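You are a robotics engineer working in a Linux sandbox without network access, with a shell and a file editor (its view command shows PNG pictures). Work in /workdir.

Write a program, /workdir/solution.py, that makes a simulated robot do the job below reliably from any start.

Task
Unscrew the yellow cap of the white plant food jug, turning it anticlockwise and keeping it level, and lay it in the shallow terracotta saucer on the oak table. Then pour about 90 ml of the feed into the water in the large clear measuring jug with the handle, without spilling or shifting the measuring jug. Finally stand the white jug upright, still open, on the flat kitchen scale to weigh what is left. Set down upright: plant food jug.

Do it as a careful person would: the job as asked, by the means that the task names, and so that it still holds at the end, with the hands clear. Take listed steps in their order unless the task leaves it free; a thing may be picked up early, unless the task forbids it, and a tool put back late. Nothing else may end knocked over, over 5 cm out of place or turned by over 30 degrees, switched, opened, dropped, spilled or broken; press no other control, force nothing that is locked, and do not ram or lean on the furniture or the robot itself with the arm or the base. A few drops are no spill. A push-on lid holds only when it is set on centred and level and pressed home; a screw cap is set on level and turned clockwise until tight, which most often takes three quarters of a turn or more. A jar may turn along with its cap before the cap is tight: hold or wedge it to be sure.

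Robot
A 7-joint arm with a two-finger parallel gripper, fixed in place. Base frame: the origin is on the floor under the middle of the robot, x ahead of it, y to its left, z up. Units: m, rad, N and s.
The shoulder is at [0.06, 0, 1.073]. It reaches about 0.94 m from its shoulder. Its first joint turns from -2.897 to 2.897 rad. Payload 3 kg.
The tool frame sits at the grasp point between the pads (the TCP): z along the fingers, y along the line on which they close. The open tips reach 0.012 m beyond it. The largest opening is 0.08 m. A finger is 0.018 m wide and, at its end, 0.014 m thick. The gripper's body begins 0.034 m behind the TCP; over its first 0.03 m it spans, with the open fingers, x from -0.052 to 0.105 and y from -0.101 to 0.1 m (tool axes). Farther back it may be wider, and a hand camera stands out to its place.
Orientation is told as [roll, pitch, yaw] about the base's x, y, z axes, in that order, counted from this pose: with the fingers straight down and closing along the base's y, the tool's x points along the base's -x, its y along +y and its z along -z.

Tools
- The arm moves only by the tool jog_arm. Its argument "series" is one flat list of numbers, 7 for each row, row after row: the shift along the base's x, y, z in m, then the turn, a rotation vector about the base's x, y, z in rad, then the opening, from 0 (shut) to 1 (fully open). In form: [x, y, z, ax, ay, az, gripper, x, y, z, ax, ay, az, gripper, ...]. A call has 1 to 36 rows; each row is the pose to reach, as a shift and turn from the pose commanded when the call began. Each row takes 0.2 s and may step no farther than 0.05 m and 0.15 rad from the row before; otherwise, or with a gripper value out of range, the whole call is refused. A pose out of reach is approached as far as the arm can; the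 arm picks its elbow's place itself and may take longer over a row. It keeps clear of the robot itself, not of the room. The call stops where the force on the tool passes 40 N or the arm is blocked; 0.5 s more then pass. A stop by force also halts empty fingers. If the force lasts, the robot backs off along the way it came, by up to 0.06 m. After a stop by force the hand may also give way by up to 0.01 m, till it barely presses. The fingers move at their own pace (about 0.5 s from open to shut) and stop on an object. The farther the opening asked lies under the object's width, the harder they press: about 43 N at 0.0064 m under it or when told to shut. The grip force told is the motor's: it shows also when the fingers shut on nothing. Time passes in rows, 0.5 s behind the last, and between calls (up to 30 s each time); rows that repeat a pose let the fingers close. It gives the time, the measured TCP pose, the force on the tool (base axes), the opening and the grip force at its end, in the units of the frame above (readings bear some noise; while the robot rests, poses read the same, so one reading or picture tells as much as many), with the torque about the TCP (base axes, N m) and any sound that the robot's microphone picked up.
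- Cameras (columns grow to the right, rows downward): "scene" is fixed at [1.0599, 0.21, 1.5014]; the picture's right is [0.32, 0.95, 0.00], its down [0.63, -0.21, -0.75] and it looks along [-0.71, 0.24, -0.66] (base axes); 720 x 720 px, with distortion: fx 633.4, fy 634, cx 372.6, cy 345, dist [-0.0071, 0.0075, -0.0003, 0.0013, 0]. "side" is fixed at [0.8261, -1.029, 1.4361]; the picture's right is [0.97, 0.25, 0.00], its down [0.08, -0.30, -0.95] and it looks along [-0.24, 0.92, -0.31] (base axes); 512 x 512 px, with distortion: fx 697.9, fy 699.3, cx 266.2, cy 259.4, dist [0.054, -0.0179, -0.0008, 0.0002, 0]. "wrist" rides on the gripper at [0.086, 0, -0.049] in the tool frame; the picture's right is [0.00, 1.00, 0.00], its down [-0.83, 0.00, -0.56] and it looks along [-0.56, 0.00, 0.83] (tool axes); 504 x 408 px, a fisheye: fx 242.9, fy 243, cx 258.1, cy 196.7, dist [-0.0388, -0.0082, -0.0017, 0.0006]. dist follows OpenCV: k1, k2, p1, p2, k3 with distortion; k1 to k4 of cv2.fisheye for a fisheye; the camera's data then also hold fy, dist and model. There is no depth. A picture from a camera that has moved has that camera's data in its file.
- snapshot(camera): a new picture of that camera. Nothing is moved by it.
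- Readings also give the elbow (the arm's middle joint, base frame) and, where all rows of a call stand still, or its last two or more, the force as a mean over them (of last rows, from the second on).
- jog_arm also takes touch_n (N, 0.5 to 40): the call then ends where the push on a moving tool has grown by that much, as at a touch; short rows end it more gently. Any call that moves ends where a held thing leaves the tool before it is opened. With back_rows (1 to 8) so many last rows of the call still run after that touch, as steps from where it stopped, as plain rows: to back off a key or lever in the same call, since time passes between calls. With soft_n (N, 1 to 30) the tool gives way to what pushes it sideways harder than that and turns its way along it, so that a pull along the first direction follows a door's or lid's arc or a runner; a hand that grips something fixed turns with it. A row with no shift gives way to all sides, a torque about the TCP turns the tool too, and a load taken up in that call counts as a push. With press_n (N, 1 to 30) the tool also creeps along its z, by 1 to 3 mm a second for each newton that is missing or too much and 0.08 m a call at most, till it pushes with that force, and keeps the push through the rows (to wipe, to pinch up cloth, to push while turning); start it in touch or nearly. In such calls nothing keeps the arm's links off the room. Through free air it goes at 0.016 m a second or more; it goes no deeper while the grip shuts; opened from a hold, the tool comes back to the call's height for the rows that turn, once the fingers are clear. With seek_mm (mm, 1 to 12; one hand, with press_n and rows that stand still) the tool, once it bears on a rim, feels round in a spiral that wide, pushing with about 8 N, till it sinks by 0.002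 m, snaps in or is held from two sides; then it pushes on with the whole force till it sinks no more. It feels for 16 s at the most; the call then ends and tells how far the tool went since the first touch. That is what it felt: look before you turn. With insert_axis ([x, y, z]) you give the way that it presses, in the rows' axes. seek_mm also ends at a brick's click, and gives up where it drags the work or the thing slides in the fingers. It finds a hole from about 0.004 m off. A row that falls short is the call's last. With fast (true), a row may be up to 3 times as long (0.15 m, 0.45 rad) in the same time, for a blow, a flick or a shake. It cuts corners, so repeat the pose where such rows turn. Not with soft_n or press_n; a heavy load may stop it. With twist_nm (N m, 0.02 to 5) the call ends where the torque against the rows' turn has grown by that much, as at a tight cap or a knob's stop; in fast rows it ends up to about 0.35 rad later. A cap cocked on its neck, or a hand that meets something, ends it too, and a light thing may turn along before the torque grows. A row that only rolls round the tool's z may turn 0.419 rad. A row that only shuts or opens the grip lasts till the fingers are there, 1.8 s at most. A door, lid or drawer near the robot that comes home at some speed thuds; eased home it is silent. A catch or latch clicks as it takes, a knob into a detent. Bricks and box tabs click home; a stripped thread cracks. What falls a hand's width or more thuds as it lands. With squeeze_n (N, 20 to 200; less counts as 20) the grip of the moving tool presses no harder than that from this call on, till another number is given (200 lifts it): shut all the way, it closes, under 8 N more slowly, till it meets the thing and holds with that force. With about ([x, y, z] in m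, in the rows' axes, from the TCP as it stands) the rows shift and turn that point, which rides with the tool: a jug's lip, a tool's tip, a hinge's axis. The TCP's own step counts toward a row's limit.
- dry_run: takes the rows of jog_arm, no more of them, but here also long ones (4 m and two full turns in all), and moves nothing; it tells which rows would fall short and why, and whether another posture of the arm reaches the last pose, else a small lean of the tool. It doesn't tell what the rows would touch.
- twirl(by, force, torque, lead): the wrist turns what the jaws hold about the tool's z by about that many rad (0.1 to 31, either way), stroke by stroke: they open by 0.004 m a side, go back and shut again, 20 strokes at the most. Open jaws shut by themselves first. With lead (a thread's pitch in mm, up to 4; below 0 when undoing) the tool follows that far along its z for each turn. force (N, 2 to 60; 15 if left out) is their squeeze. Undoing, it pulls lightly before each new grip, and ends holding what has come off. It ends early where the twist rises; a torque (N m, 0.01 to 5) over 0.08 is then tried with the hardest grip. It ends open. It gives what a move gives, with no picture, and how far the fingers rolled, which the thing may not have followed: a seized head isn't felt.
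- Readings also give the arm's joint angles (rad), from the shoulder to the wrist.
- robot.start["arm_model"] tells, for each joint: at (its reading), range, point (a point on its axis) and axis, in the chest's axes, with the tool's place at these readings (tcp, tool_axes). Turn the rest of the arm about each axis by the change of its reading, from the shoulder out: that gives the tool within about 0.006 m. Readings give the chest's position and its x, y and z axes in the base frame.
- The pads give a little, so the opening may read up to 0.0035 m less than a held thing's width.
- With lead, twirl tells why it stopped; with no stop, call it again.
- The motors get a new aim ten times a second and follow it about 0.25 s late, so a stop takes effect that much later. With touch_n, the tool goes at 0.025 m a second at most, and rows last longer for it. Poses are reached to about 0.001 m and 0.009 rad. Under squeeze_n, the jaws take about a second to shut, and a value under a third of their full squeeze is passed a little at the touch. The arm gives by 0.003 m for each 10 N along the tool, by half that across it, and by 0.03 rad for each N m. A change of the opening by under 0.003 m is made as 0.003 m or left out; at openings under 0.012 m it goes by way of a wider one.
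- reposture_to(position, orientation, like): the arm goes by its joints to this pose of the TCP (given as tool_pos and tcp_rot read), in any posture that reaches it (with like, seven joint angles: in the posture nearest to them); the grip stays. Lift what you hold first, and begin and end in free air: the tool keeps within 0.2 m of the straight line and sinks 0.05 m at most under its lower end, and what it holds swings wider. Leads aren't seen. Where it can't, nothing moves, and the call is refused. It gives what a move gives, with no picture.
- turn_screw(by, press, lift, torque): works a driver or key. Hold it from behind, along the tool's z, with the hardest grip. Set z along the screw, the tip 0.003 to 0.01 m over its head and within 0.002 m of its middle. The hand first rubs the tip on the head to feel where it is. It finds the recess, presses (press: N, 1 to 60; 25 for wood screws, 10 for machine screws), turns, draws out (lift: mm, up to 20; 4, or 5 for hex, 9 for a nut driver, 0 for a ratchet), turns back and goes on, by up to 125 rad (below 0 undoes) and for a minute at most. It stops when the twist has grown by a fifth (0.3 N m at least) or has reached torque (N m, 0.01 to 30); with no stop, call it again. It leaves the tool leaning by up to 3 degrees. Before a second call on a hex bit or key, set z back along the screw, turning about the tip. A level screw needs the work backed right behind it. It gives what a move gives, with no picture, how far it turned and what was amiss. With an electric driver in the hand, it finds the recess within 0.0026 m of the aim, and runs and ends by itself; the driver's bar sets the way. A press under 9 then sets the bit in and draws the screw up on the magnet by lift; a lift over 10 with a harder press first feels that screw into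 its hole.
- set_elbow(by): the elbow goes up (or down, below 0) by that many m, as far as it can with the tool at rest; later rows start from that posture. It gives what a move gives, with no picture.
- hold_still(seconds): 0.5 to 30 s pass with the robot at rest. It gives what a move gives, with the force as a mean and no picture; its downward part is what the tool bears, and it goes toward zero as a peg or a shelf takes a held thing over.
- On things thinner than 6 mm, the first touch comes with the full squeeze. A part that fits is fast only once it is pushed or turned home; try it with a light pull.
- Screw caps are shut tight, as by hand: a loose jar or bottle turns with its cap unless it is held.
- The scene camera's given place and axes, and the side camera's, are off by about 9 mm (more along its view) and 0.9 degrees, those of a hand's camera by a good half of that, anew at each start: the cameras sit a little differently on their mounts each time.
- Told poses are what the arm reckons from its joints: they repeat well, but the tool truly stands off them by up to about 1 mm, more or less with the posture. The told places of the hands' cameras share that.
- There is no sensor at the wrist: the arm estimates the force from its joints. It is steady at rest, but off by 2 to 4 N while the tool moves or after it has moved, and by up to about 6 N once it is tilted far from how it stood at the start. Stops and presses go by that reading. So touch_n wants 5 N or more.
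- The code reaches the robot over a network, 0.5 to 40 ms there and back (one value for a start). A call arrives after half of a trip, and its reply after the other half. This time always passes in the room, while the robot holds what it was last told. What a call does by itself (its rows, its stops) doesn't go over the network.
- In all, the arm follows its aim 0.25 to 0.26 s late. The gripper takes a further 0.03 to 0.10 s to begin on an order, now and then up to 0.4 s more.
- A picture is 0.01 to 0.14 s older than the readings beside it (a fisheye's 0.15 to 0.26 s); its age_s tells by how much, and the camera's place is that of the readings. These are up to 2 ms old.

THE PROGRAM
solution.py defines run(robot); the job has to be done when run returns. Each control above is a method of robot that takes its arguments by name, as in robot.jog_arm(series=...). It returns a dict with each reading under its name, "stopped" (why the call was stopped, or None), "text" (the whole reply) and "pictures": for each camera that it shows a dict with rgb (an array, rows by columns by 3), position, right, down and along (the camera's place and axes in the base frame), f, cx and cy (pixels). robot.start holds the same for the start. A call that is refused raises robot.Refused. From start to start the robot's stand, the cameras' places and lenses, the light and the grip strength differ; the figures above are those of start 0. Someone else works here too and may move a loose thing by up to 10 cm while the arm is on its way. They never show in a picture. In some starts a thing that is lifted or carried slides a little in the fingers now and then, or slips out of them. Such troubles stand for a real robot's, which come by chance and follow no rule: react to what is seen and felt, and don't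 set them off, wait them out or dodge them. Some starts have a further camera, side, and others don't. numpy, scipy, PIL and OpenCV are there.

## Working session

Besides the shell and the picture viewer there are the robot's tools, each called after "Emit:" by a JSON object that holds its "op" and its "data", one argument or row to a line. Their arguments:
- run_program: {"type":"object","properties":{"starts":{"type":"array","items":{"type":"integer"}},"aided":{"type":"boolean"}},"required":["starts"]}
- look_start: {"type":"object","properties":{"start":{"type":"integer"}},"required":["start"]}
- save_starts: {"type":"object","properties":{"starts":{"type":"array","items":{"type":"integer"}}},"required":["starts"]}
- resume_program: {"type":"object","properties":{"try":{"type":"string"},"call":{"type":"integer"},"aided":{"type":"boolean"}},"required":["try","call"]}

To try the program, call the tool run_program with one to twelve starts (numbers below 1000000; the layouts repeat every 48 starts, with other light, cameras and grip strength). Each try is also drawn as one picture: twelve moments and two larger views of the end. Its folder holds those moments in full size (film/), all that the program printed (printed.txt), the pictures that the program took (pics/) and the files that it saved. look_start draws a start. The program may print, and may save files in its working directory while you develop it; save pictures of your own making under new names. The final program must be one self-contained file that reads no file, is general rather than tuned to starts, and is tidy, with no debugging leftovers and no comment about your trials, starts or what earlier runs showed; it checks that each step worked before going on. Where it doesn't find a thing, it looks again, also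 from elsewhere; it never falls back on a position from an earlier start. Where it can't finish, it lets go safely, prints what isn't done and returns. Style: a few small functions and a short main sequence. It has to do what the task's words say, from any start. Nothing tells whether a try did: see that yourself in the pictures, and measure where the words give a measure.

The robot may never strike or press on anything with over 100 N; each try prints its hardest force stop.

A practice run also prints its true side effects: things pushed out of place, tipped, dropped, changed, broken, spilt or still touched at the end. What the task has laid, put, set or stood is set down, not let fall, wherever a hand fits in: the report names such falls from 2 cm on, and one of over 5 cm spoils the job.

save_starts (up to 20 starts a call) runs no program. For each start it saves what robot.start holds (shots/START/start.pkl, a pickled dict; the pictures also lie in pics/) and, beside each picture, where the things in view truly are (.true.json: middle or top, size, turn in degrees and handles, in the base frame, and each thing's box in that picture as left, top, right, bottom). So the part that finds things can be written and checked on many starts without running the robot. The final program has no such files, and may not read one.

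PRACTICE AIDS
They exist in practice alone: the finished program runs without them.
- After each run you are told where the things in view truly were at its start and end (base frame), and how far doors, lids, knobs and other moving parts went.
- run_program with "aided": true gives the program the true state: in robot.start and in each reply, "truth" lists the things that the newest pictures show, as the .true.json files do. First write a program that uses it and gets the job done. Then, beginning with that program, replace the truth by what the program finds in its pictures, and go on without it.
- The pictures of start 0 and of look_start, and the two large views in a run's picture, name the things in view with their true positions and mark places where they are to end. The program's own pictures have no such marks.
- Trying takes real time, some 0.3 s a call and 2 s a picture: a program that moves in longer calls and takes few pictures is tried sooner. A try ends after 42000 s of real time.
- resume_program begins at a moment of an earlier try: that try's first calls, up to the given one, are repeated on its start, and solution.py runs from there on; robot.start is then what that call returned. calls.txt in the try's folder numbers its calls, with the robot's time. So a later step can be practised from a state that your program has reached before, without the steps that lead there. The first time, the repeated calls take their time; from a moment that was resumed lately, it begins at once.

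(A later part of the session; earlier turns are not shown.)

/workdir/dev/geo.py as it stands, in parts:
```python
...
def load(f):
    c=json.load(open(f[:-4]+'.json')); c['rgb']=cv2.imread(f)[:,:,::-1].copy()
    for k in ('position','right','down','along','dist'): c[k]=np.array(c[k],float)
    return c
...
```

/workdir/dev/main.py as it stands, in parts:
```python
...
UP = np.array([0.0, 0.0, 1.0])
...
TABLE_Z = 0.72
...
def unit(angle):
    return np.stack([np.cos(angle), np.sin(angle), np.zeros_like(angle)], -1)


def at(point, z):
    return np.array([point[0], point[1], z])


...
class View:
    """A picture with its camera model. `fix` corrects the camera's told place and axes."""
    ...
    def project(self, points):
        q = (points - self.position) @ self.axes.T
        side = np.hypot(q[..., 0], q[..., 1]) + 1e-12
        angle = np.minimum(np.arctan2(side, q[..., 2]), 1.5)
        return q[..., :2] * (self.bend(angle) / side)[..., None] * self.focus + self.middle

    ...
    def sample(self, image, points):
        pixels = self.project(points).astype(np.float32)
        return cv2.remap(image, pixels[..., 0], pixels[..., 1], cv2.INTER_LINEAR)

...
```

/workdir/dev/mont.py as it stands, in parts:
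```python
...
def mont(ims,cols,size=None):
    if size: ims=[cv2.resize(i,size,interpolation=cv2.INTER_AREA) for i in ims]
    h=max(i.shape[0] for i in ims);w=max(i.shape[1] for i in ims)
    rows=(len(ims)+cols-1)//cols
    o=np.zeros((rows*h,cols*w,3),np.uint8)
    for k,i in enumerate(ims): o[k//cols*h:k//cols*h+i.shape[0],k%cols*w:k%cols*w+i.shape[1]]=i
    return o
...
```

```bash
cd /workdir; cat dev/exp.py; echo ------; cat dev/wrap.py; echo -----; cat dev/mk.py; ls dev runs
```

```text
# ---- experiment
front_pose = pouring_pose
def side_pose(beaker, degrees, way):
    axes = easy_axes(beaker) @ spin([-way * np.radians(degrees), 0, 0]); ahead = way * easy_axes(beaker)[:, 1]
    lip, toe = np.array([0, way * 0.023, 0.191]), np.array([0, way * 0.0415, 0])
    lead = min(0.028, (axes @ (lip - toe)) @ ahead / 2)
    foot = at(beaker + lead * ahead - axes @ lip, RIM_Z + 0.02 + 0.0002 * degrees - (axes @ toe)[2])
    return hook_pose(foot, axes, SAG)

def pouring_pose(beaker, degrees):
    if PLAN[0] in 'LR':
        return side_pose(beaker, max(degrees, 0), 1 if PLAN[0] == 'L' else -1)
    return front_pose(beaker, degrees)

def do_pour(arm, beaker):
    def shots():
        for camera in arm.robot.start["pictures"]:
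            arm.robot.snapshot(camera=camera)
    print(PLAN)
    now = 0 if PLAN[0] in 'LR' else -11
    arm.rows_per_call = 9
    for step in PLAN.split():
        if step[0] == 'h':
            left = float(step[1:])
            while left > 0.01:
                arm.robot.hold_still(seconds=min(left, 2.0)); left -= 2.5
        elif step[0] == 'w':
            p, a = arm.aim
            for _ in range(int(step[1:])):
                arm.follow([(p + 0.004 * np.sin(k * 2 * np.pi / 9) * easy_axes(beaker)[:, 1] + 0.003 * (1 - np.cos(k * 2 * np.pi / 9)) * UP, a) for k in range(1, 10)])
        elif step == 'END':
            raise Abort
        elif step[0] in 'SWLR':
            continue
        else:
            goal, rows = step.rstrip('f').split('/')
            arm.follow([pouring_pose(beaker, d) for d in np.linspace(now, float(goal), int(rows) + 1)[1:]], **({'fast': True} if step[-1] == 'f' else {})); now = float(goal)
        shots()

_withdraw = withdraw
def withdraw(arm):
    if arm.rows_per_call < 36:
        if 'SEND' in PLAN: raise Abort
        if 'WAIT' in PLAN:
            for _ in range(3): arm.robot.hold_still(seconds=2.0)
    _withdraw(arm)

_locate = locate
def locate(arm, spot, near, name):
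    found = _locate(arm, spot, near, name)
    if name == "measuring jug":
        for camera in arm.robot.start["pictures"]:
            if camera != "wrist":
                arm.robot.snapshot(camera=camera)
    return found

_run0 = run
def run(robot):
    global PLAN
    p = np.array(robot.start["pictures"]["scene"]["position"])
    PLAN = min(PLANS, key=lambda x: np.linalg.norm(p - x[0]))[1]
    _run0(robot)
------


# ---- development wrapper
import pickle, sys, time, inspect, traceback
np.set_printoptions(precision=4, suppress=True, linewidth=200)
class Abort(BaseException): pass
class Spy:
    def __init__(s, robot):
        s.robot, s.start, s.Refused, s.log, s.truth, s.t0, s.n = robot, robot.start, robot.Refused, [], {}, time.time(), 0
        s.last = {k: v for k, v in robot.start.items() if k != 'pictures'}; s.fix = None
    def __getattr__(s, name):
        def call(**kw):
            if time.time() - s.t0 > LIMIT: print('WATCHDOG'); raise Abort
            where = [f for f in inspect.stack(0)[1:] if f.filename.endswith('solution.py')]
            t = time.time(); r = getattr(s.robot, name)(**kw); s.n += 1
            for x in r.get('truth') or []: s.truth[x['name']] = x
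            if 'tool_pos' in r: s.last = {k: v for k, v in r.items() if k not in ('pictures', 'truth')}
            arm = next((f.frame.f_locals['self'] for f in where if type(f.frame.f_locals.get('self')).__name__ == 'Arm'), None)
            s.log.append(dict(n=s.n, call=name, stack=[f.function for f in where][::-1], real=time.time() - t, r=s.last, truth=dict(s.truth),
                              pic=(r.get('pictures') or {}).get(kw.get('camera')), cam=kw.get('camera'), fix=None if arm is None else arm.fix.copy(),
                              beaker=next((h for f in where if (h := f.frame.f_locals.get('beaker')) is not None), None)))
            if name != 'snapshot' and r.get('stopped') and name != 'twirl': print(s.n, 'stop in', s.log[-1]['stack'][2:], r['stopped'][:60])
            if time.time() - t > 20:
                open('slow.txt', 'a').write('%d %s t=%s real=%.0f\n' % (s.n, name, s.last['t'], time.time() - t)); pickle.dump(s.log, open('log.pkl', 'wb'))
            j = s.truth.get('plant food jug')
            if j and j['tilt'] > 16 and 'do_pour' not in s.log[-1]['stack'] and 'pour_once' not in s.log[-1]['stack']: print('JUG TILTED', s.log[-1]['stack']); raise Abort
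            return r
        return call
LIMIT = 14000
_run = run
def run(robot):
    spy = Spy(robot)
    try: _run(spy)
    except Abort: pass
    finally: pickle.dump(spy.log, open('log.pkl', 'wb'))
-----
import pickle,sys,numpy as np
def build(plans):
    P=[(np.round(pickle.load(open(f'shots/{n}/start.pkl','rb'))['pictures']['scene']['position'],4).tolist(),p) for n,p in plans.items()]
    d=min(np.linalg.norm(np.subtract(a[0],b[0])) for a in P for b in P if a is not b); print('min dist',d)
    open('solution.py','w').write(open('dev/main.py').read()+open('dev/exp.py').read()+'PLANS = '+repr(P)+'\n'+open('dev/wrap.py').read())
    print(list(plans))
dev:
cav.py
crop.py
data.py
disp.py
e1.py
e10.py
e11.py
e12.py
e13.py
e14.py
e15.py
e16.py
e17.py
e18.py
e19.py
e2.py
e20.py
e21.py
e22.py
e23.py
e24.py
e25.py
e26.py
e27.py
e28.py
e29.py
e3.py
e4.py
e5.py
e6.py
e7.py
e8.py
e9.py
exp.py
fd.py
fix.pkl
geo.py
lg.py
lib.py
lj.py
lp.py
lv.py
main.py
main_old.py
mk.py
mont.py
plan.py
pm.py
pv.py
sv.py
t1.py
t2.py
t3.py
t4.py
t5.py
t6.py
t_cap.py
t_loose.py
tab.py
vis.py
wrap.py

runs:
004_start0
005_start0
006_start0
007_start0
007_start1
007_start2
007_start3
008_start0
009_start0
009_start3
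010_start0
011_start4
012_start4
013_start0
014_start0
015_start0
016_start0
017_start0
018_start0
019_start0
020_start0
020_start1
020_start10
020_start11
020_start2
020_start3
020_start4
020_start5
020_start6
020_start7
020_start8
020_start9
021_start0
021_start1
021_start1006
021_start137
021_start16
021_start2
021_start29
021_start3
021_start5023
021_start77778
021_start9
021_start912345
022_start3
023_start0
023_start1
023_start2
023_start3
023_start4
023_start5
024_start0
024_start1
024_start2
024_start3
024_start4
024_start5
025_start4
026_start4
027_start1
027_start10
027_start11
027_start137
027_start5023
027_start6
027_start7
027_start77778
028_start0
028_start7
029_start4
030_start0
030_start1
030_start10
030_start137
030_start3
030_start5023
031_start0
031_start1
031_start10
031_start137
031_start2
031_start3
031_start6
031_start8
031_start9
032_start0
032_start1
032_start10
032_start137
032_start2
032_start3
032_start4
032_start5
033_start0
033_start1
033_start10
033_start137
033_start2
033_start3
034_start0
034_start1
034_start2
034_start3
034_start4
034_start5
035_start0
035_start1
035_start10
035_start137
035_start2
035_start3
036_start0
036_start1
036_start10
036_start137
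036_start2
036_start5023
037_start0
037_start1
037_start10
037_start137
037_start2
037_start3
037_start5
037_start5023
038_start12
038_start13
038_start14
038_start15
038_start17
038_start18
039_start19
039_start20
039_start21
039_start22
039_start23
039_start24
039_start25
039_start26
039_start27
039_start28
039_start30
039_start31
040_start32
040_start33
040_start34
040_start35
040_start36
040_start37
040_start38
040_start39
040_start40
040_start41
040_start42
040_start43
```

```bash
cd /workdir; cat dev/pv.py; echo ----; cat dev/disp.py; echo ----; cat dev/lp.py; echo; echo ----; cat dev/cav.py; ls runs/039_start20 runs/039_start20/pics | head -80
```

```text
import sys,pickle,cv2,numpy as np; from mont import mont
from main import *
# pv.py cols size halfwidth(m) z run:cam[:calls] ...  crops round the beaker
cols,size,half,z=int(sys.argv[1]),int(sys.argv[2]),float(sys.argv[3]),float(sys.argv[4]); ims=[]
for arg in sys.argv[5:]:
    run,cam,*sel=arg.split(':'); L=pickle.load(open(f'runs/{run}/log.pkl','rb')); k=0
    for e in L:
        if e['cam']==cam and 'pour' in e['stack']:
            k+=1
            if sel and str(k) not in sel[0].split(','): continue
            v=View(e['pic']); b=at(e['beaker'],z); c=v.project(b); s=v.focus[0]*half/np.linalg.norm(b-v.position)
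            M=np.array([[size/2/s,0,size/2-c[0]*size/2/s],[0,size/2/s,size/2-c[1]*size/2/s]])
            im=cv2.warpAffine(np.asarray(e['pic']['rgb'])[:,:,::-1].copy(),M,(size,size),flags=cv2.INTER_CUBIC)
            cv2.putText(im,'%s #%d t%.1f tilt%s'%(run[9:],k,e['r']['t'],e['truth'].get('plant food jug',{}).get('tilt')),(5,16),0,0.5,(0,255,255),1); ims.append(im)
cv2.imwrite('view/m.png',mont(ims,cols))
----
import sys,pickle,cv2,numpy as np; from mont import mont
from main import *
ims=[]
for run in sys.argv[1:]:
    L=pickle.load(open(f'runs/{run}/log.pkl','rb')); W=[e for e in L if e['cam']=='wrist' and 'stand_on_scale' in e['stack']]
    if not W: continue
    im=np.asarray(W[-1]['pic']['rgb'])[:,:,::-1].copy()
    im=cv2.resize(im[130:290,165:335],None,fx=2.3,fy=2.3,interpolation=cv2.INTER_CUBIC); cv2.putText(im,run,(5,16),0,0.5,(0,255,255),1); ims.append(im)
cv2.imwrite('view/m.png',mont(ims,5))
----
import sys,pickle,numpy as np
from main import *
np.set_printoptions(precision=2,suppress=True,linewidth=220)
for run in sys.argv[1:]:
    L=pickle.load(open(f'runs/{run}/log.pkl','rb')); print(run,'total real',round(sum(e['real'] for e in L)))
    i0=next(i for i,e in enumerate(L) if 'pour' in e['stack'])
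    for i,e in enumerate(L[i0:],i0):
        if e['call']=='snapshot': continue
        if 'pour' not in e['stack'] and e['real']<15: continue
        r=e['r']; nx=L[min(i+1,len(L)-1)]; j=nx['truth'].get('plant food jug',{}); ax=Rotation.from_euler('xyz',r['tcp_rot']).as_matrix()@hand(0)
        print(' ',e['n'],e['call'][:4],'/'.join(e['stack'][2:-1])[-24:],'t%.1f'%r['t'],'hand %.0f'%(90-np.degrees(np.arccos(-ax[2,2]))),'tilt',j.get('tilt'),'F',np.array(r.get('mean force',r['ft_force'])),'T',np.array(r['wrist_torque']),'w%.1f'%(r['opening']*1e3),'real %.0f'%e['real'])

----
import numpy as np
g=np.stack(np.meshgrid(np.arange(-0.06,0.06,0.0015),np.arange(-0.042,0.042,0.0015),np.arange(0.002,0.191,0.0015),indexing='ij'),-1).reshape(-1,3)+0.00075
x,y,z=g.T
s=np.clip((z-0.122)/(0.164-0.122),0,1); a=0.057*(1-s)+0.0215*s; b=0.0395*(1-s)+0.0215*s; c=0.016*(1-s)+0.0215*s
ins=np.hypot(np.maximum(abs(x)-(a-c),0),np.maximum(abs(y)-(b-c),0))<c
P=g[ins]; dv=0.0015**3*1e6
def cap(t,phi):
    t,phi=np.radians([t,phi]); d=np.array([np.cos(phi),np.sin(phi),0]); up=np.cos(t)*np.array([0,0,1])-np.sin(t)*d
    return (P@up<(0.0215*d+[0,0,0.191])@up).sum()*dv
if __name__=='__main__':
    print('full',len(P)*dv)
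    for phi in (0,30,45,60,90): print(phi,[(t,round(cap(t,phi))) for t in (25,30,35,40,46,50,54,59,63,68)])
runs/039_start20:
calls.txt
film
film.png
log.pkl
pics
printed.txt
slow.txt
solution.py

runs/039_start20/pics:
000_scene.json
000_scene.png
000_side.json
000_side.png
000_wrist.json
000_wrist.png
004_wrist.json
004_wrist.png
006_wrist.json
006_wrist.png
009_wrist.json
009_wrist.png
011_wrist.json
011_wrist.png
013_wrist.json
013_wrist.png
016_wrist.json
016_wrist.png
018_wrist.json
018_wrist.png
021_wrist.json
021_wrist.png
023_wrist.json
023_wrist.png
026_wrist.json
026_wrist.png
036_wrist.json
036_wrist.png
045_wrist.json
045_wrist.png
058_wrist.json
058_wrist.png
062_wrist.json
062_wrist.png
064_wrist.json
064_wrist.png
067_wrist.json
067_wrist.png
069_wrist.json
069_wrist.png
072_wrist.json
072_wrist.png
075_wrist.json
075_wrist.png
077_wrist.json
077_wrist.png
080_wrist.json
080_wrist.png
082_wrist.json
082_wrist.png
110_wrist.json
110_wrist.png
112_wrist.json
112_wrist.png
121_wrist.json
121_wrist.png
124_wrist.json
124_wrist.png
145_wrist.json
145_wrist.png
148_wrist.json
148_wrist.png
151_wrist.json
151_wrist.png
153_wrist.json
153_wrist.png
154_scene.json
154_scene.png
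155_side.json
```

```bash
cd /workdir; export PYTHONPATH=$PYTHONPATH:dev; cat runs/039_start20/printed.txt | head -40; python dev/lp.py 039_start20 | head -60
```

```text
36/7 48/3 h0.5 h0.5 36/3 4/6 h4.5 -11/4
Done.
039_start20 total real 3215
  152 jog_ run/pour/go/travel t266.9 hand -2 tilt 1 F [  4.24  -0.66 -18.47] T [-0.63 -0.06  0.17] w8.1 real 2
  153 jog_ run/pour/go/travel t274.6 hand -10 tilt 1 F [  0.3  -0.2 -15.2] T [-0.65 -0.46 -0.42] w8.1 real 8
  154 jog_ run/pour/go/travel t277.6 hand -11 tilt 24 F [  1.96   0.64 -16.06] T [-0.71 -0.51 -0.09] w8.1 real 3
  155 jog_ un/pour/do_pour/tilt_jug t279.7 hand 13 tilt 36 F [  0.1   0.3 -16.5] T [-0.48 -0.41 -0.21] w8.1 real 2
  156 jog_ un/pour/do_pour/tilt_jug t281.6 hand 35 tilt 37 F [  0.8  -0.6 -14.4] T [-0.24 -0.39 -0.14] w9.0 real 204
  159 jog_ un/pour/do_pour/tilt_jug t282.8 hand 47 tilt 46 F [ -0.6   1.  -14.6] T [-0.3  -0.07 -0.19] w8.8 real 195
  162 hold run/pour t284.0 hand 47 tilt 46 F [  0.16   1.8  -14.61] T [-0.36 -0.07 -0.14] w8.8 real 173
  165 hold run/pour t285.1 hand 47 tilt 46 F [  0.19   1.81 -14.48] T [-0.4  -0.07 -0.12] w8.8 real 184
  168 jog_ un/pour/do_pour/tilt_jug t286.4 hand 35 tilt 35 F [  0.1  -0.2 -14.1] T [-0.25 -0.16 -0.28] w8.8 real 225
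  171 jog_ un/pour/do_pour/tilt_jug t288.2 hand 3 tilt 14 F [  0.5   1.3 -13.7] T [-0.58 -0.47 -0.32] w9.2 real 304
  174 hold run/pour t290.8 hand 4 tilt 14 F [  1.29   0.08 -14.41] T [-0.52 -0.51 -0.38] w9.2 real 117
  175 hold run/pour t293.4 hand 4 tilt 14 F [  1.3    0.09 -14.66] T [-0.55 -0.55 -0.35] w9.2 real 3
  178 jog_ un/pour/do_pour/tilt_jug t294.8 hand -11 tilt 0 F [ -0.2   1.1 -14.9] T [-0.69 -0.56 -0.06] w9.2 real 173
  181 jog_ run/pour/go/travel t297.2 hand -11 tilt 0 F [  0.2   1.3 -15.7] T [-0.66 -0.28 -0.18] w9.2 real 239
  182 jog_ run/pour/go/travel t298.6 hand -11 tilt 0 F [  1.42   0.   -16.04] T [-0.72 -0.46 -0.3 ] w9.2 real 116
  183 jog_ cale/stand_jug/go/travel t301.0 hand -11 tilt 0 F [  3.3   1.3 -15. ] T [-1.07 -0.43  0.07] w9.2 real 198
  184 jog_ cale/stand_jug/go/travel t303.3 hand -11 tilt 0 F [  2.1   0.5 -15.9] T [-0.81 -0.32 -0.02] w9.2 real 177
  185 jog_ cale/stand_jug/go/travel t305.3 hand -11 tilt 0 F [  1.72   3.22 -17.94] T [-0.72 -0.05 -0.11] w9.2 real 84
  186 jog_ cale/stand_jug/go/travel t307.2 hand -11 tilt 0 F [  3.32  -0.28 -16.21] T [-0.8  -0.08 -0.09] w9.2 real 74
  187 jog_ le/stand_jug/lower/shift t308.0 hand -11 tilt 0 F [  2.1   0.8 -16.4] T [-0.66 -0.08  0.04] w9.2 real 31
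  188 jog_ le/stand_jug/lower/shift t308.8 hand -11 tilt 0 F [  3.4   1.6 -16.2] T [-0.97 -0.18  0.19] w9.2 real 33
  189 jog_ le/stand_jug/lower/shift t309.5 hand -11 tilt 0 F [  2.9   1.  -15.8] T [-0.84 -0.16  0.25] w9.2 real 30
  190 jog_ le/stand_jug/lower/shift t310.3 hand -11 tilt 0 F [ 1.2  1.3 -7.9] T [-1.01 -0.19  0.17] w9.2 real 28
  191 jog_ le/stand_jug/lower/shift t311.1 hand -11 tilt 0 F [-0.4  0.7  0.7] T [-1.2  -0.23  0.07] w9.2 real 27
  192 jog_ stand_on_scale/stand_jug t312.6 hand -3 tilt 0 F [ 3.3 -0.9  0. ] T [-0.52 -0.2  -0.03] w7.9 real 55
  193 jog_ g/withdraw/withdraw/jaws t313.8 hand -3 tilt 0 F [ 3.41 -1.44  1.77] T [-0.46 -0.25  0.03] w44.0 real 22
  194 jog_ /withdraw/withdraw/shift t315.3 hand -3 tilt 0 F [2.1 2.1 0.5] T [-0.28 -0.08 -0.16] w44.0 real 27
  195 jog_ /withdraw/withdraw/shift t316.5 hand -3 tilt 0 F [2.4 0.2 1.6] T [-0.5  -0.21 -0.1 ] w44.0 real 23
  196 jog_ /withdraw/withdraw/shift t317.9 hand -3 tilt 0 F [ 1.9 -0.5  0.5] T [-0.29 -0.05 -0.08] w44.0 real 25
  197 jog_ hdraw/withdraw/go/travel t320.2 hand 45 tilt 0 F [ 3.1 -0.5 -1.1] T [-0.29 -0.04 -0.12] w44.0 real 41
```

```bash
cd /workdir; export PYTHONPATH=$PYTHONPATH:dev; cat > dev/pv2.py <<'E'
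import sys,pickle,cv2,numpy as np; from mont import mont
from main import *
# pv2.py cols size half z run:cam:k,k  (k=0: reference picture before the lift)
cols,size,half,z=int(sys.argv[1]),int(sys.argv[2]),float(sys.argv[3]),float(sys.argv[4]); ims=[]
for arg in sys.argv[5:]:
    run,cam,sel=arg.split(':'); L=pickle.load(open(f'runs/{run}/log.pkl','rb'))
    b=at(next(e['beaker'] for e in L if 'pour' in e['stack']),z)
    E=[e for e in L if e['cam']==cam]
    for k in sel.split(','):
        if int(k)>=len(E): continue
        e=E[int(k)]
        v=View(e['pic']); c=v.project(b); s=v.focus[0]*half/np.linalg.norm(b-v.position)
        M=np.array([[size/2/s,0,size/2-c[0]*size/2/s],[0,size/2/s,size/2-c[1]*size/2/s]])
        im=cv2.warpAffine(np.asarray(e['pic']['rgb'])[:,:,::-1].copy(),M,(size,size),flags=cv2.INTER_CUBIC)
        cv2.putText(im,'%s #%s t%.1f tilt%s'%(run[9:],k,e['r']['t'],e['truth'].get('plant food jug',{}).get('tilt')),(5,16),0,0.5,(0,255,255),1); ims.append(im)
cv2.imwrite('view/m.png',mont(ims,cols))
E
for r in runs/039_start* runs/040_start*; do echo $r $(head -1 $r/printed.txt); done
python dev/pv2.py 6 300 0.11 0.77 039_start20:scene:0,1,5 039_start21:scene:0,1,5 039_start22:scene:0,1,5 039_start23:scene:0,1,5 039_start24:scene:0,1,5 039_start25:scene:0,1,5
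```

```text
runs/039_start19 36/7 48/3 h0.5 h0.5 36/3 4/6 h10 -11/4 END
runs/039_start20 36/7 48/3 h0.5 h0.5 36/3 4/6 h4.5 -11/4
runs/039_start21 36/7 48/3 h0.5 h0.5 36/3 4/6 h12 -11/4
runs/039_start22 36/7 48/3 h0.5 h0.5 36/3 4/6 h25 -11/4
runs/039_start23 36/7 48/3 h0.5 h0.5 36/3 -11/8 h12
runs/039_start24 36/7 48/3 h0.5 h0.5 36/3 h4.5 4/6 h7 -11/4 h4.5
runs/039_start25 49/7 h0.5 h0.5 h0.5 36/3 4/6 h12 -11/4
runs/039_start26 49/7 h0.5 h0.5 h0.5 36/3 -11/8
runs/039_start27 36/7 48/3 h0.5 h0.5 36/3 4/6 h12 -11/4 SEND
runs/039_start28 36/7 48/3 h0.5 h0.5 36/3 4/6 h4.5 shake h2 shake h2 -11/4
runs/039_start30 49/7 h0.5 h0.5 h0.5 36/3 4/6 h7 -11/4 h7 WAIT
runs/039_start31 53/7 36/3 4/6 h12 -11/4
runs/040_start32 14/8 21/3 h0.5 -11/7 END
runs/040_start33 14/8 36/7 46/3 h0.5 h0.5 END
runs/040_start34 14/8 36/7 46/3 h0.5 h0.5 4/7 w5 -11/4 END
runs/040_start35 14/8 36/7 46/3 h0.5 h0.5 -11/9 w9 END
runs/040_start36 14/8 36/7 46/3 h0.5 h0.5 36/3 w4 -11/8 END
runs/040_start37 14/8 36/7 46/3 h0.5 h0.5 -11/9 h4.5 14/8 40/7 -11/9 END
runs/040_start38 33 stop in ['run', 'unscrew_cap', 'shift', 'follow'] stopped in row 6: the held thing left the tool; the commande
runs/040_start39 R 20/7 48/4 h0.5 h0.5 0/8 END
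runs/040_start40 R 20/7 40/9 48/4 h0.5 0/8 END
runs/040_start41 R 20/7 50/2f h0.5 0/8 END
runs/040_start42 R 20/7 48/4 h0.5 h0.5 25/4 w5 0/5
runs/040_start43 L 20/7 48/4 h0.5 h0.5 0/8 END
```

View /workdir/view/m.png

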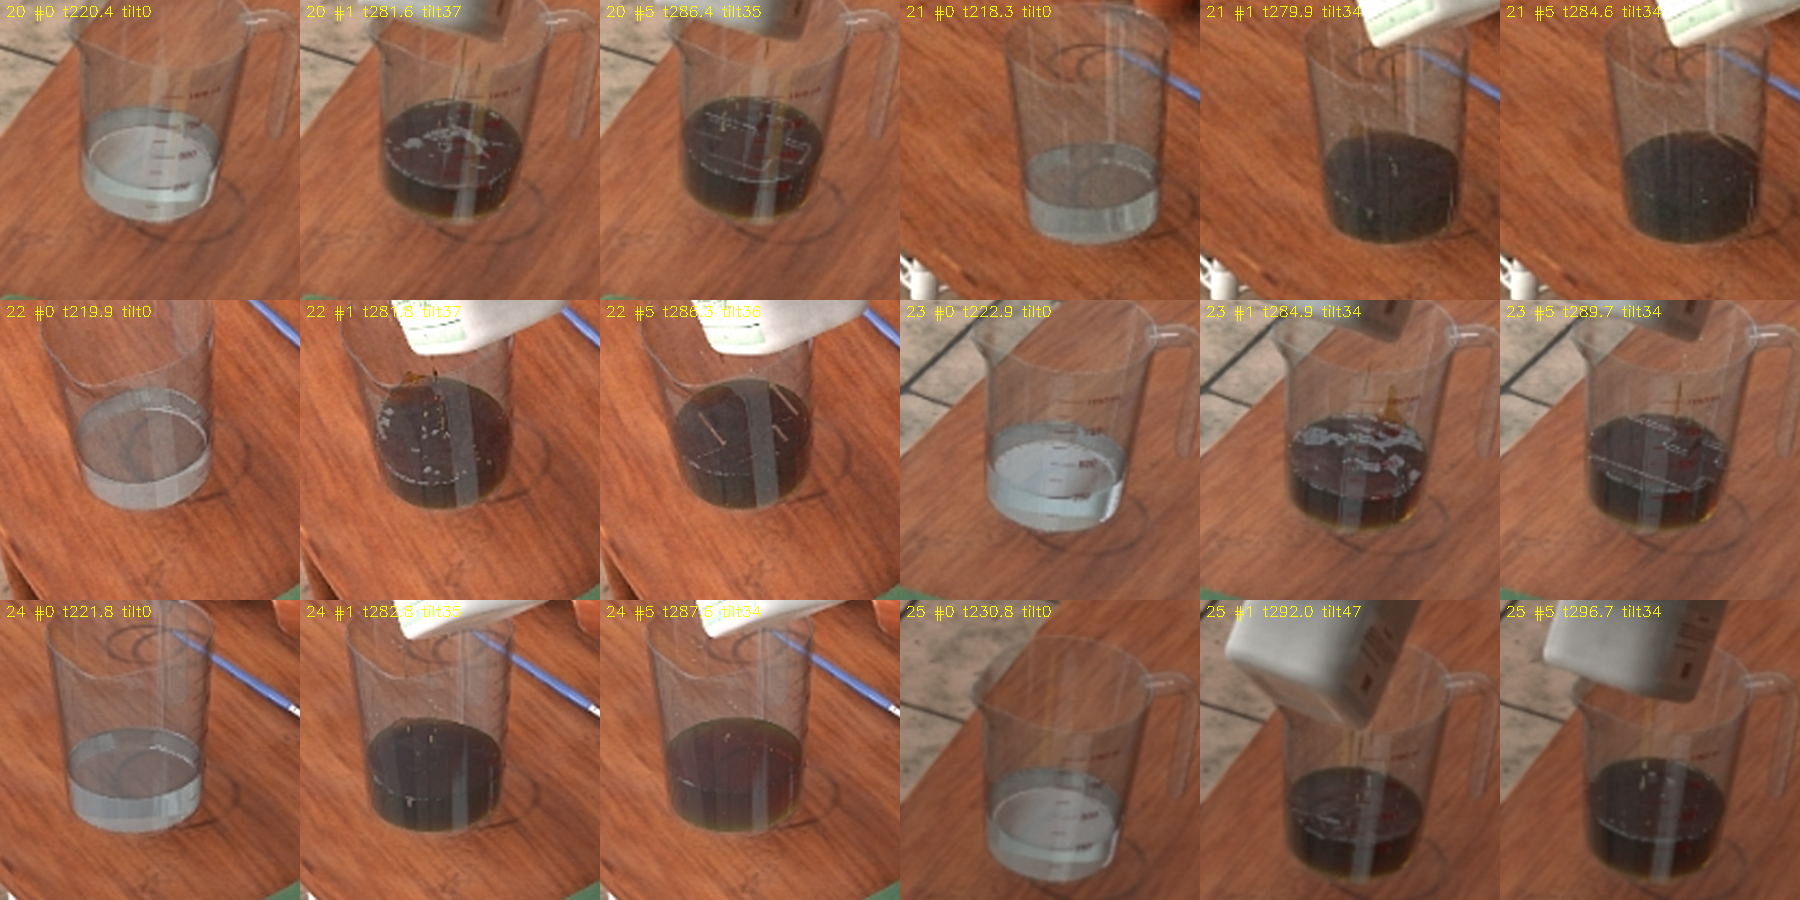

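```bash
cd /workdir; export PYTHONPATH=$PYTHONPATH:dev; cat > dev/t_level.py <<'E'
import sys,pickle,glob,cv2,numpy as np
from main import *
np.set_printoptions(precision=1,suppress=True,linewidth=220)
class Gauge:
    def __init__(self, picture, beaker):
        view = View(picture)
        away = np.arctan2(*(beaker - view.position)[1::-1])
        self.levels = np.arange(-0.02, 0.11, 0.0005)
        arcs = at(beaker, TABLE_Z) + 0.052 * unit(away + np.linspace(-0.9, 0.9, 41)) + self.levels[:, None, None] * UP
        choices = [arcs + side * unit(away + np.pi / 2) for side in np.arange(-0.04, 0.04, 0.002)]
        self.arcs = max(choices, key=lambda arcs: self.edges(view, arcs).max())
        e = self.edges(view, self.arcs); self.zero = np.argmax(e); self.strength = e.max()
        self.side = (self.arcs - arcs)[0, 0] @ unit(away + np.pi / 2)
    @staticmethod
    def edges(view, arcs):
        r, g, _ = cv2.split(view.sample(view.rgb, arcs))
        return np.gradient(cv2.GaussianBlur(r - g, (0, 0), 1, sigmaY=3), axis=0).mean(1)
    def read(self, picture):
        e = self.edges(View(picture), self.arcs)[self.zero - 6:self.zero + 70]
        return (np.argmax(e) - 6) * 0.5 * 8.4, e.max() / self.strength
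if __name__=='__main__':
  for run in sorted(glob.glob('runs/039_*')+glob.glob('runs/040_*')+glob.glob('runs/04[1-9]_*')):
    try: L=pickle.load(open(f'{run}/log.pkl','rb')); b=next(e['beaker'] for e in L if 'pour' in e['stack'])
    except Exception: continue
    E=[e for e in L if e['cam']=='scene']
    g=Gauge(E[0]['pic'],b)
    print(run[5:],'side %.0f zero %.1f str %.2f'%(g.side*1e3,g.levels[g.zero]*1e3,g.strength),' '.join('%s:%.0f(%.1f)'%(e['truth']['plant food jug']['tilt'],*g.read(e['pic'])) for e in E[1:]))
E
python dev/t_level.py
```

```text
039_start19 side -22 zero 54.0 str 2.23 37:67(0.5) 45:50(0.6) 45:59(0.6) 45:67(0.6) 33:76(0.6) 14:71(0.6) 15:71(0.5) 0:290(-0.0) 0:290(-0.0)
039_start20 side 0 zero 52.0 str 2.06 37:55(0.7) 46:46(0.7) 46:50(0.6) 46:67(0.7) 35:80(0.7) 14:80(0.7) 14:80(0.7) 0:84(0.4)
039_start21 side -32 zero 27.5 str 1.63 34:67(0.4) 46:21(0.6) 46:38(0.6) 46:50(0.6) 34:80(0.5) 14:76(0.5) 15:76(0.5) 0:80(0.5)
039_start22 side 4 zero 64.5 str 2.07 37:105(0.4) 47:42(0.6) 46:67(0.7) 46:80(0.7) 36:80(0.8) 15:101(0.4) 15:84(0.4) 1:277(0.2)
039_start23 side -6 zero 41.5 str 2.12 34:59(0.5) 45:29(0.5) 45:42(0.5) 45:50(0.6) 34:71(0.6) 0:88(0.8) 0:76(0.8)
039_start24 side 12 zero 39.5 str 2.11 35:59(0.4) 46:21(0.6) 45:42(0.6) 45:46(0.6) 34:76(0.6) 34:71(0.8) 14:71(0.7) 14:71(0.7) 1:71(0.7) 1:76(0.7)
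039_start25 side -8 zero -4.5 str 1.58 47:17(0.6) 47:46(0.6) 47:71(0.7) 47:84(0.7) 34:84(0.7) 14:88(0.8) 15:88(0.8) 0:88(0.8)
039_start26 side 0 zero 43.0 str 2.76 47:13(0.6) 47:42(0.6) 47:80(0.6) 47:88(0.6) 34:80(0.6) 0:88(0.2)
039_start27 side -2 zero 16.5 str 2.06 34:55(0.6) 46:29(0.6) 46:42(0.7) 46:46(0.7) 34:67(0.6) 14:71(0.6) 14:76(0.6) 0:76(0.5)
039_start28 side -12 zero 51.0 str 2.47 36:71(0.4) 46:29(0.6) 46:55(0.6) 46:76(0.5) 35:80(0.5) 14:84(0.5) 15:84(0.7) 15:80(0.7) 15:84(0.7) 15:80(0.7) 15:80(0.7) 0:84(0.3)
039_start30 side 32 zero 36.0 str 2.02 47:17(0.7) 47:46(0.7) 47:67(0.7) 47:76(0.7) 34:88(0.7) 14:88(0.7) 15:88(0.7) 0:76(0.1) 0:80(0.1)
039_start31 side -8 zero 51.0 str 2.20 51:13(0.1) 34:67(0.1) 14:147(0.0) 14:185(0.0) 0:172(0.0)
040_start32 side 10 zero 52.5 str 1.70 24:-4(1.0) 31:-25(0.2) 31:25(0.6) 2:42(0.7)
040_start33 side -6 zero 38.0 str 1.94 24:0(0.2) 37:-25(0.1) 44:290(0.0) 44:42(0.0) 44:38(0.1)
040_start34 side 10 zero 6.0 str 1.65 24:4(1.0) 37:67(0.4) 44:50(0.6) 43:63(0.6) 43:55(0.5) 14:59(0.3) 15:84(0.3) 0:25(0.0)
040_start35 side -4 zero 29.5 str 2.28 24:0(1.0) 37:21(0.5) 44:38(0.5) 44:42(0.5) 44:46(0.5) 0:67(0.6) 0:71(0.7)
040_start36 side -4 zero 50.5 str 1.88 24:0(0.9) 34:88(0.4) 43:17(0.6) 43:34(0.6) 43:50(0.6) 33:50(0.6) 33:80(0.9) 1:88(0.4)
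040_start37 side -18 zero 30.5 str 2.22 24:4(1.0) 35:38(0.5) 44:29(0.5) 44:42(0.5) 44:42(0.5) 0:63(0.1) 1:67(0.1) 25:71(0.5) 38:71(0.5) 0:67(0.1)
040_start39 side -14 zero -2.0 str 1.86 19:4(1.0) 44:-4(0.3) 41:42(0.7) 41:55(0.6) 6:63(0.7)
040_start40 side 8 zero 51.0 str 2.31 20:42(0.0) 37:-13(0.1) 42:63(0.2) 39:63(0.2) 9:50(0.0)
040_start41 side -16 zero 30.0 str 1.95 19:265(0.0) 47:109(0.2) 42:38(0.1) 8:160(0.0)
040_start42 side -8 zero 52.5 str 2.06 22:4(1.0) 42:-21(0.2) 41:59(0.7) 41:59(0.7) 19:59(0.6) 19:76(0.9) 6:76(0.9)
040_start43 side -22 zero 76.0 str 1.98 20:4(0.9) 47:101(0.2) 47:38(0.4) 46:50(0.6) 1:76(0.4)
```

```bash
cd /workdir; export PYTHONPATH=$PYTHONPATH:dev; cat > dev/t_level2.py <<'E'
from t_level import *
for run in sorted(glob.glob('runs/038_*')):
    try: L=pickle.load(open(f'{run}/log.pkl','rb')); b=next(e['beaker'] for e in L if 'pour' in e['stack'])
    except Exception: continue
    E=[e for e in L if e['cam']=='scene']
    n=run.split('start')[1]; st=pickle.load(open(f'shots/{n}/start.pkl','rb'))
    for ref in (E[1]['pic'], st['pictures']['scene']):
        g=Gauge(ref,b)
        print(run[5:],'side %.0f zero %.1f str %.2f'%(g.side*1e3,g.levels[g.zero]*1e3,g.strength),' '.join('%s:%.0f(%.1f)'%(e['truth']['plant food jug']['tilt'],*g.read(e['pic'])) for e in E[1:]))
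print(L[-1]['truth'])
E
python dev/t_level2.py; python dev/disp.py 038_start12 038_start13 038_start14 038_start15 038_start17 038_start18; grep -ril "spil" runs/*/printed.txt runs/*/calls.txt | head; tail -5 runs/038_start12/calls.txt
```

```text
038_start12 side 32 zero 89.0 str 0.11 24:0(1.0) 34:-17(-0.3) 42:59(0.0) 45:-25(0.1) 50:8(0.4) 53:-25(0.1) 53:-21(0.1) 53:4(0.5) 34:-25(-0.1) 1:8(0.5)
038_start12 side -6 zero 42.0 str 2.17 24:-13(0.0) 34:92(0.0) 42:277(0.0) 45:239(0.1) 50:151(0.1) 53:101(0.1) 53:113(0.1) 53:122(0.2) 34:126(0.1) 1:231(0.0)
038_start13 side 4 zero 42.0 str 1.69 24:0(1.0) 34:25(0.6) 44:34(0.7) 48:46(0.6) 52:67(0.4) 56:105(0.3) 59:118(0.3) 59:168(0.3) 34:176(1.0) 0:269(0.0)
038_start13 side 4 zero 42.0 str 1.72 24:0(1.0) 34:25(0.6) 44:34(0.7) 48:46(0.6) 52:67(0.4) 56:105(0.3) 59:118(0.3) 59:168(0.3) 34:176(1.0) 0:269(0.0)
038_start14 side 4 zero 41.5 str 2.28 25:0(1.0) 37:55(0.5) 48:63(0.7) 52:88(0.7) 57:101(0.7) 61:143(0.6) 61:176(0.6) 33:197(0.6) 0:210(0.1)
038_start14 side 4 zero 41.5 str 2.43 25:0(0.9) 37:55(0.4) 48:63(0.6) 52:88(0.7) 57:101(0.6) 61:143(0.6) 61:176(0.5) 33:197(0.6) 0:210(0.1)
038_start15 side 12 zero 34.0 str 1.76 24:0(1.0) 35:46(0.4) 53:38(0.7) 53:80(0.7) 53:109(0.7) 53:118(0.7) 53:126(0.7) 53:130(0.7) 34:130(0.8) 0:21(0.0)
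038_start15 side 12 zero 34.0 str 1.72 24:0(1.0) 35:46(0.4) 53:38(0.7) 53:80(0.7) 53:109(0.7) 53:118(0.7) 53:126(0.7) 53:130(0.7) 34:130(0.8) 0:21(0.0)
038_start17 side 22 zero 65.5 str 2.21 24:0(1.0) 34:88(0.4) 59:34(0.3) 59:126(0.3) 59:147(0.3) 59:164(0.3) 59:172(0.3) 34:176(0.7) 1:256(-0.0)
038_start17 side 22 zero 65.5 str 2.25 24:0(1.0) 34:88(0.4) 59:34(0.3) 59:126(0.3) 59:147(0.3) 59:164(0.3) 59:172(0.3) 34:176(0.7) 1:256(-0.0)
038_start18 side -10 zero 37.5 str 2.18 24:0(1.0) 34:4(0.6) 49:34(0.5) 49:55(0.6) 49:88(0.6) 56:122(0.5) 56:126(0.6) 56:143(0.6) 34:147(0.6) 0:-4(0.0)
038_start18 side -12 zero 38.0 str 1.91 24:-4(1.1) 34:0(0.7) 49:29(0.6) 49:50(0.7) 49:84(0.6) 56:118(0.6) 56:126(0.7) 56:139(0.6) 34:147(0.7) 0:-8(0.0)
{'plant food jug': {'name': 'plant food jug', 'centre': [0.664, 0.379, 0.831], 'size': [0.119, 0.083, 0.187], 'yaw': -96.0, 'tilt': 0, 'foot_top_z': [0.738, 0.925], 'handles': [[0.659, 0.335, 0.845]]}, 'measuring jug': {'name': 'measuring jug', 'centre': [0.235, 0.743, 0.792], 'size': [0.173, 0.12, 0.145], 'yaw': 85.0, 'tilt': 0, 'foot_top_z': [0.72, 0.865], 'handles': [[0.242, 0.823, 0.8]]}, 'kitchen scale pan': {'name': 'kitchen scale pan', 'top': [0.663, 0.38, 0.738], 'size': [0.146, 0.14], 'yaw': -45.0}, 'lid': {'name': 'lid', 'centre': [0.581, 0.719, 0.739], 'size': [0.048, 0.048, 0.022], 'yaw': -86.0, 'tilt': 0, 'foot_top_z': [0.728, 0.75]}, 'kitchen scale': {'name': 'kitchen scale', 'centre': [0.651, 0.368, 0.729], 'size': [0.17, 0.22, 0.018], 'yaw': -45.0, 'tilt': 0, 'foot_top_z': [0.72, 0.738]}, 'kitchen scale tare button': {'name': 'kitchen scale tare button', 'centre': [0.629, 0.268, 0.739], 'handles': [[0.629, 0.268, 0.741]], 'moves': 'slides', 'axis': [0.0, 0.0, -1.0], 'now': -0.0, 'shut_open': [0.0, 0.002]}, 'right work glove': {'name':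 'right work glove', 'centre': [0.475, 0.546, 0.744], 'size': [0.241, 0.135, 0.022], 'yaw': -36.0, 'tilt': 0, 'foot_top_z': [0.733, 0.755]}, 'left work glove': {'name': 'left work glove', 'centre': [0.442, 0.52, 0.728], 'size': [0.241, 0.135, 0.022], 'yaw': -45.0, 'tilt': 0, 'foot_top_z': [0.717, 0.739]}, 'wooden dibber': {'name': 'wooden dibber', 'centre': [0.542, 0.638, 0.726], 'size': [0.139, 0.044, 0.014], 'yaw': -45.0, 'tilt': 1, 'foot_top_z': [0.717, 0.734]}, 'plant saucer': {'name': 'plant saucer', 'centre': [0.594, 0.735, 0.734], 'size': [0.15, 0.15, 0.028], 'yaw': -45.0, 'tilt': 0, 'foot_top_z': [0.72, 0.748]}, 'teaspoon': {'name': 'teaspoon', 'centre': [0.509, 0.806, 0.727], 'size': [0.14, 0.029, 0.014], 'yaw': 40.0, 'tilt': 0, 'foot_top_z': [0.72, 0.734], 'handles': [[0.494, 0.794, 0.727]]}, 'leaf cutting': {'name': 'leaf cutting', 'centre': [0.461, 0.885, 0.723], 'size': [0.028, 0.015, 0.006], 'yaw': 152.0, 'tilt': 22, 'foot_top_z': [0.715, 0.731]}, 'magnifying glass': {'name': 'magnifying glass', 'centre': [0.976, 0.332, 0.729], 'size': [0.19, 0.083, 0.018], 'yaw': 47.0, 'tilt': 0, 'foot_top_z': [0.72, 0.738], 'handles': [[0.943, 0.297, 0.729]]}, 'wire mesh tool pot': {'name': 'wire mesh tool pot', 'centre': [1.018, 0.523, 0.769], 'size': [0.08, 0.08, 0.098], 'yaw': -45.0, 'tilt': 0, 'foot_top_z': [0.72, 0.818]}, 'plastic plant pot': {'name': 'plastic plant pot', 'centre': [1.092, 0.442, 0.762], 'size': [0.091, 0.091, 0.084], 'yaw': -45.0, 'tilt': 0, 'foot_top_z': [0.72, 0.804]}, 'grit dish': {'name': 'grit dish', 'centre': [0.693, 0.863, 0.743], 'size': [0.09, 0.088, 0.046], 'yaw': -45.0, 'tilt': 0, 'foot_top_z': [0.72, 0.766]}, 'bare-root green succulent': {'name': 'bare-root green succulent', 'centre': [0.351, 0.917, 0.727], 'size': [0.038, 0.04, 0.045],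 'yaw': -40.0, 'tilt': 68, 'foot_top_z': [0.693, 0.761]}, 'leaf brush': {'name': 'leaf brush', 'centre': [0.286, 0.909, 0.725], 'size': [0.225, 0.009, 0.01], 'yaw': -42.0, 'tilt': 0, 'foot_top_z': [0.72, 0.73]}, 'wide terracotta pot': {'name': 'wide terracotta pot', 'centre': [0.318, 1.025, 0.75], 'size': [0.094, 0.094, 0.06], 'yaw': -45.0, 'tilt': 0, 'foot_top_z': [0.72, 0.78]}, 'bare-root red-tipped succulent': {'name': 'bare-root red-tipped succulent', 'centre': [0.43, 0.971, 0.729], 'size': [0.034, 0.039, 0.044], 'yaw': 104.0, 'tilt': 68, 'foot_top_z': [0.703, 0.756]}}
200 316.4 s jog_arm
201 318.5 s jog_arm
202 320.3 s jog_arm
203 321.8 s jog_arm
204 321.8 s snapshot
```

View /workdir/view/m.png

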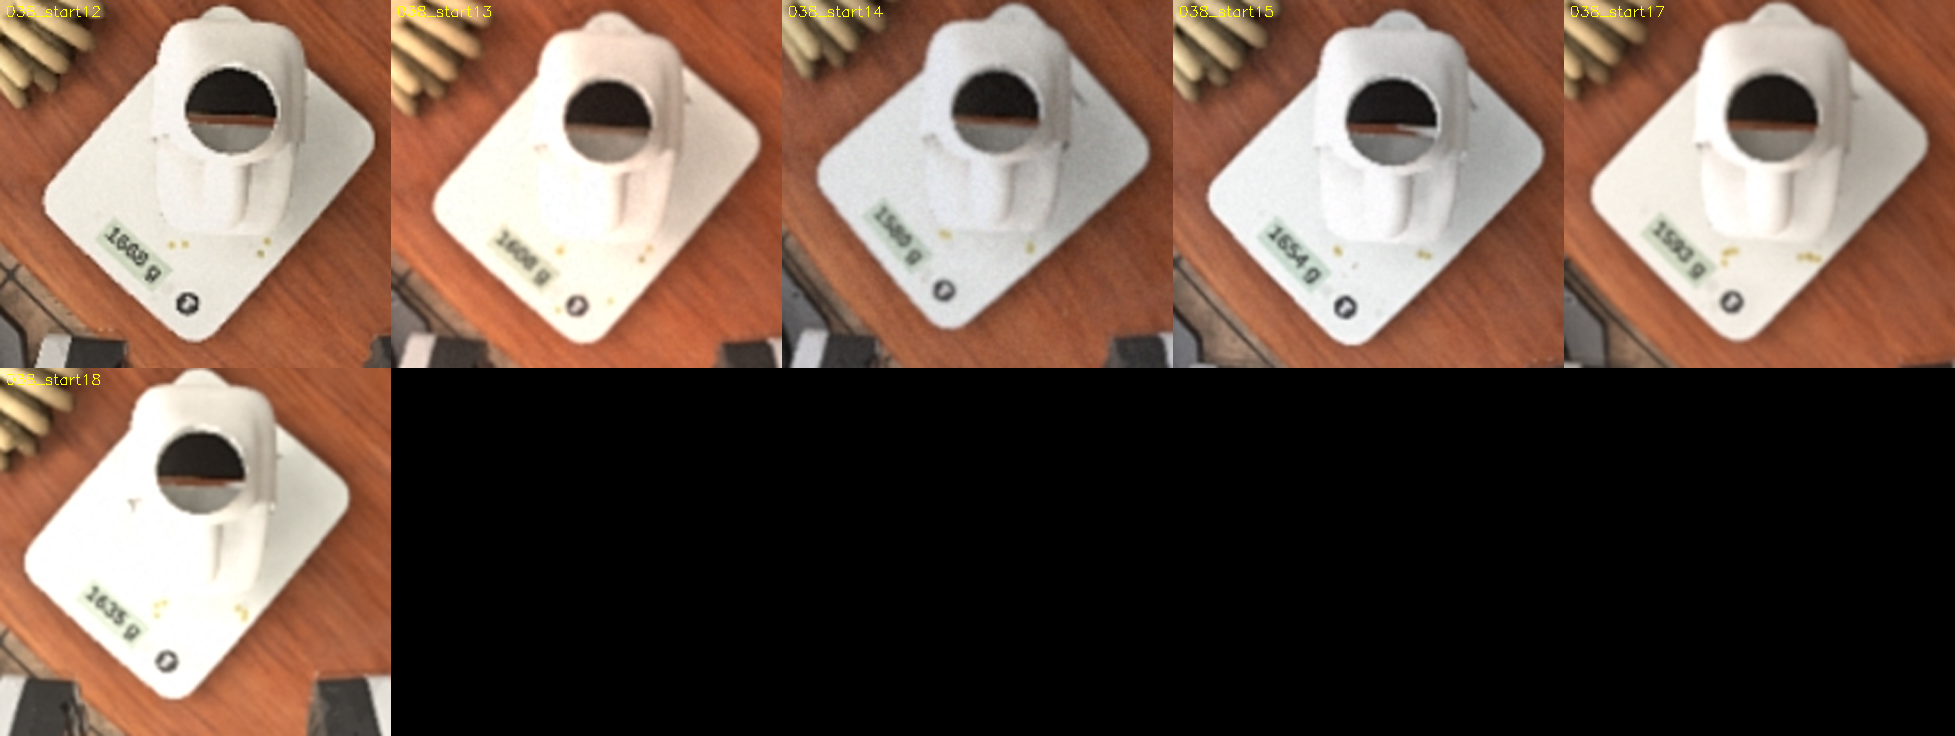

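```bash
cd /workdir; export PYTHONPATH=$PYTHONPATH:dev; python dev/cav.py; python - <<'E'
import pickle,glob,numpy as np
for run in sorted(glob.glob('runs/03[89]_*')+glob.glob('runs/040_*')):
    L=pickle.load(open(run+'/log.pkl','rb'))
    b=next((e['beaker'] for e in L if 'pour' in e['stack']),None)
    if b is None: continue
    out=[]
    for cam in ('scene','side'):
        E=[e for e in L if e['cam']==cam]
        if E:
            d=b-np.array(E[0]['pic']['position']); out.append('%s n=%d dist %.2f elev %.0f f %.0f'%(cam,len(E),np.linalg.norm(d),np.degrees(np.arctan2(-d[2],np.hypot(*d[:2]))),E[0]['pic']['f']))
    print(run[5:],out)
E
```

```text
full 1281.2984999999999
0 [(25, 1267), (30, 1263), (35, 1259), (40, 1250), (46, 1218), (50, 1187), (54, 1149), (59, 1087), (63, 1022), (68, 907)]
30 [(25, 1267), (30, 1263), (35, 1259), (40, 1250), (46, 1223), (50, 1197), (54, 1162), (59, 1104), (63, 1042), (68, 934)]
45 [(25, 1267), (30, 1263), (35, 1259), (40, 1251), (46, 1228), (50, 1204), (54, 1173), (59, 1121), (63, 1063), (68, 961)]
60 [(25, 1267), (30, 1263), (35, 1259), (40, 1252), (46, 1233), (50, 1212), (54, 1184), (59, 1135), (63, 1081), (68, 984)]
90 [(25, 1267), (30, 1263), (35, 1259), (40, 1254), (46, 1240), (50, 1222), (54, 1195), (59, 1147), (63, 1095), (68, 1000)]
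038_start12 ['scene n=11 dist 1.63 elev 48 f 992', 'side n=11 dist 1.26 elev 27 f 581']
038_start13 ['scene n=11 dist 1.24 elev 43 f 634', 'side n=11 dist 1.60 elev 28 f 698']
038_start14 ['scene n=10 dist 1.64 elev 34 f 992', 'side n=10 dist 1.54 elev 17 f 698']
038_start15 ['scene n=11 dist 1.28 elev 38 f 758', 'side n=11 dist 1.95 elev 23 f 698']
038_start17 ['scene n=10 dist 1.64 elev 38 f 992', 'side n=10 dist 1.19 elev 23 f 498']
038_start18 ['scene n=11 dist 1.27 elev 36 f 736', 'side n=11 dist 1.54 elev 16 f 698']
039_start19 ['scene n=10 dist 1.23 elev 44 f 651', 'side n=10 dist 1.23 elev 21 f 584']
039_start20 ['scene n=9 dist 1.58 elev 38 f 908', 'side n=9 dist 1.22 elev 20 f 560']
039_start21 ['scene n=9 dist 2.04 elev 30 f 992', 'side n=9 dist 1.60 elev 16 f 698']
039_start22 ['scene n=9 dist 1.27 elev 45 f 781', 'side n=9 dist 1.56 elev 18 f 698']
039_start23 ['scene n=8 dist 1.57 elev 35 f 929', 'side n=8 dist 1.24 elev 25 f 581']
039_start24 ['scene n=11 dist 1.65 elev 32 f 992', 'side n=11 dist 1.17 elev 28 f 478']
039_start25 ['scene n=9 dist 1.58 elev 38 f 907', 'side n=9 dist 1.23 elev 23 f 597']
039_start26 ['scene n=7 dist 1.59 elev 36 f 906', 'side n=7 dist 1.24 elev 26 f 576']
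039_start27 ['scene n=9 dist 1.23 elev 34 f 642', 'side n=9 dist 2.00 elev 27 f 698']
039_start28 ['scene n=13 dist 1.59 elev 36 f 907', 'side n=13 dist 1.25 elev 26 f 578']
039_start30 ['scene n=10 dist 1.65 elev 37 f 992', 'side n=10 dist 1.21 elev 30 f 464']
039_start31 ['scene n=6 dist 1.27 elev 49 f 707', 'side n=6 dist 1.19 elev 20 f 515']
040_start32 ['scene n=5 dist 1.57 elev 37 f 916', 'side n=5 dist 1.25 elev 29 f 562']
040_start33 ['scene n=6 dist 1.25 elev 49 f 640', 'side n=6 dist 1.59 elev 28 f 698']
040_start34 ['scene n=9 dist 1.62 elev 39 f 992', 'side n=9 dist 1.99 elev 25 f 698']
040_start35 ['scene n=8 dist 1.30 elev 32 f 754', 'side n=8 dist 1.18 elev 31 f 471']
040_start36 ['scene n=9 dist 1.24 elev 38 f 636', 'side n=9 dist 1.25 elev 19 f 558']
040_start37 ['scene n=11 dist 1.66 elev 32 f 992', 'side n=11 dist 1.19 elev 24 f 491']
040_start39 ['scene n=6 dist 1.98 elev 37 f 992', 'side n=6 dist 1.21 elev 21 f 502']
040_start40 ['scene n=6 dist 1.62 elev 40 f 965', 'side n=6 dist 1.55 elev 19 f 698']
040_start41 ['scene n=5 dist 1.63 elev 38 f 992', 'side n=5 dist 1.24 elev 19 f 548']
040_start42 ['scene n=8 dist 1.23 elev 43 f 643', 'side n=8 dist 1.96 elev 22 f 698']
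040_start43 ['scene n=6 dist 1.62 elev 37 f 992', 'side n=6 dist 1.96 elev 21 f 698']
```

```bash
cd /workdir; export PYTHONPATH=$PYTHONPATH:dev; python dev/pv2.py 4 480 0.085 0.78 038_start14:scene:1,8 038_start14:side:1,8 039_start20:scene:0,7 039_start20:side:0,7 039_start28:scene:0,11 039_start28:side:0,11
```

```text
(no output)
```

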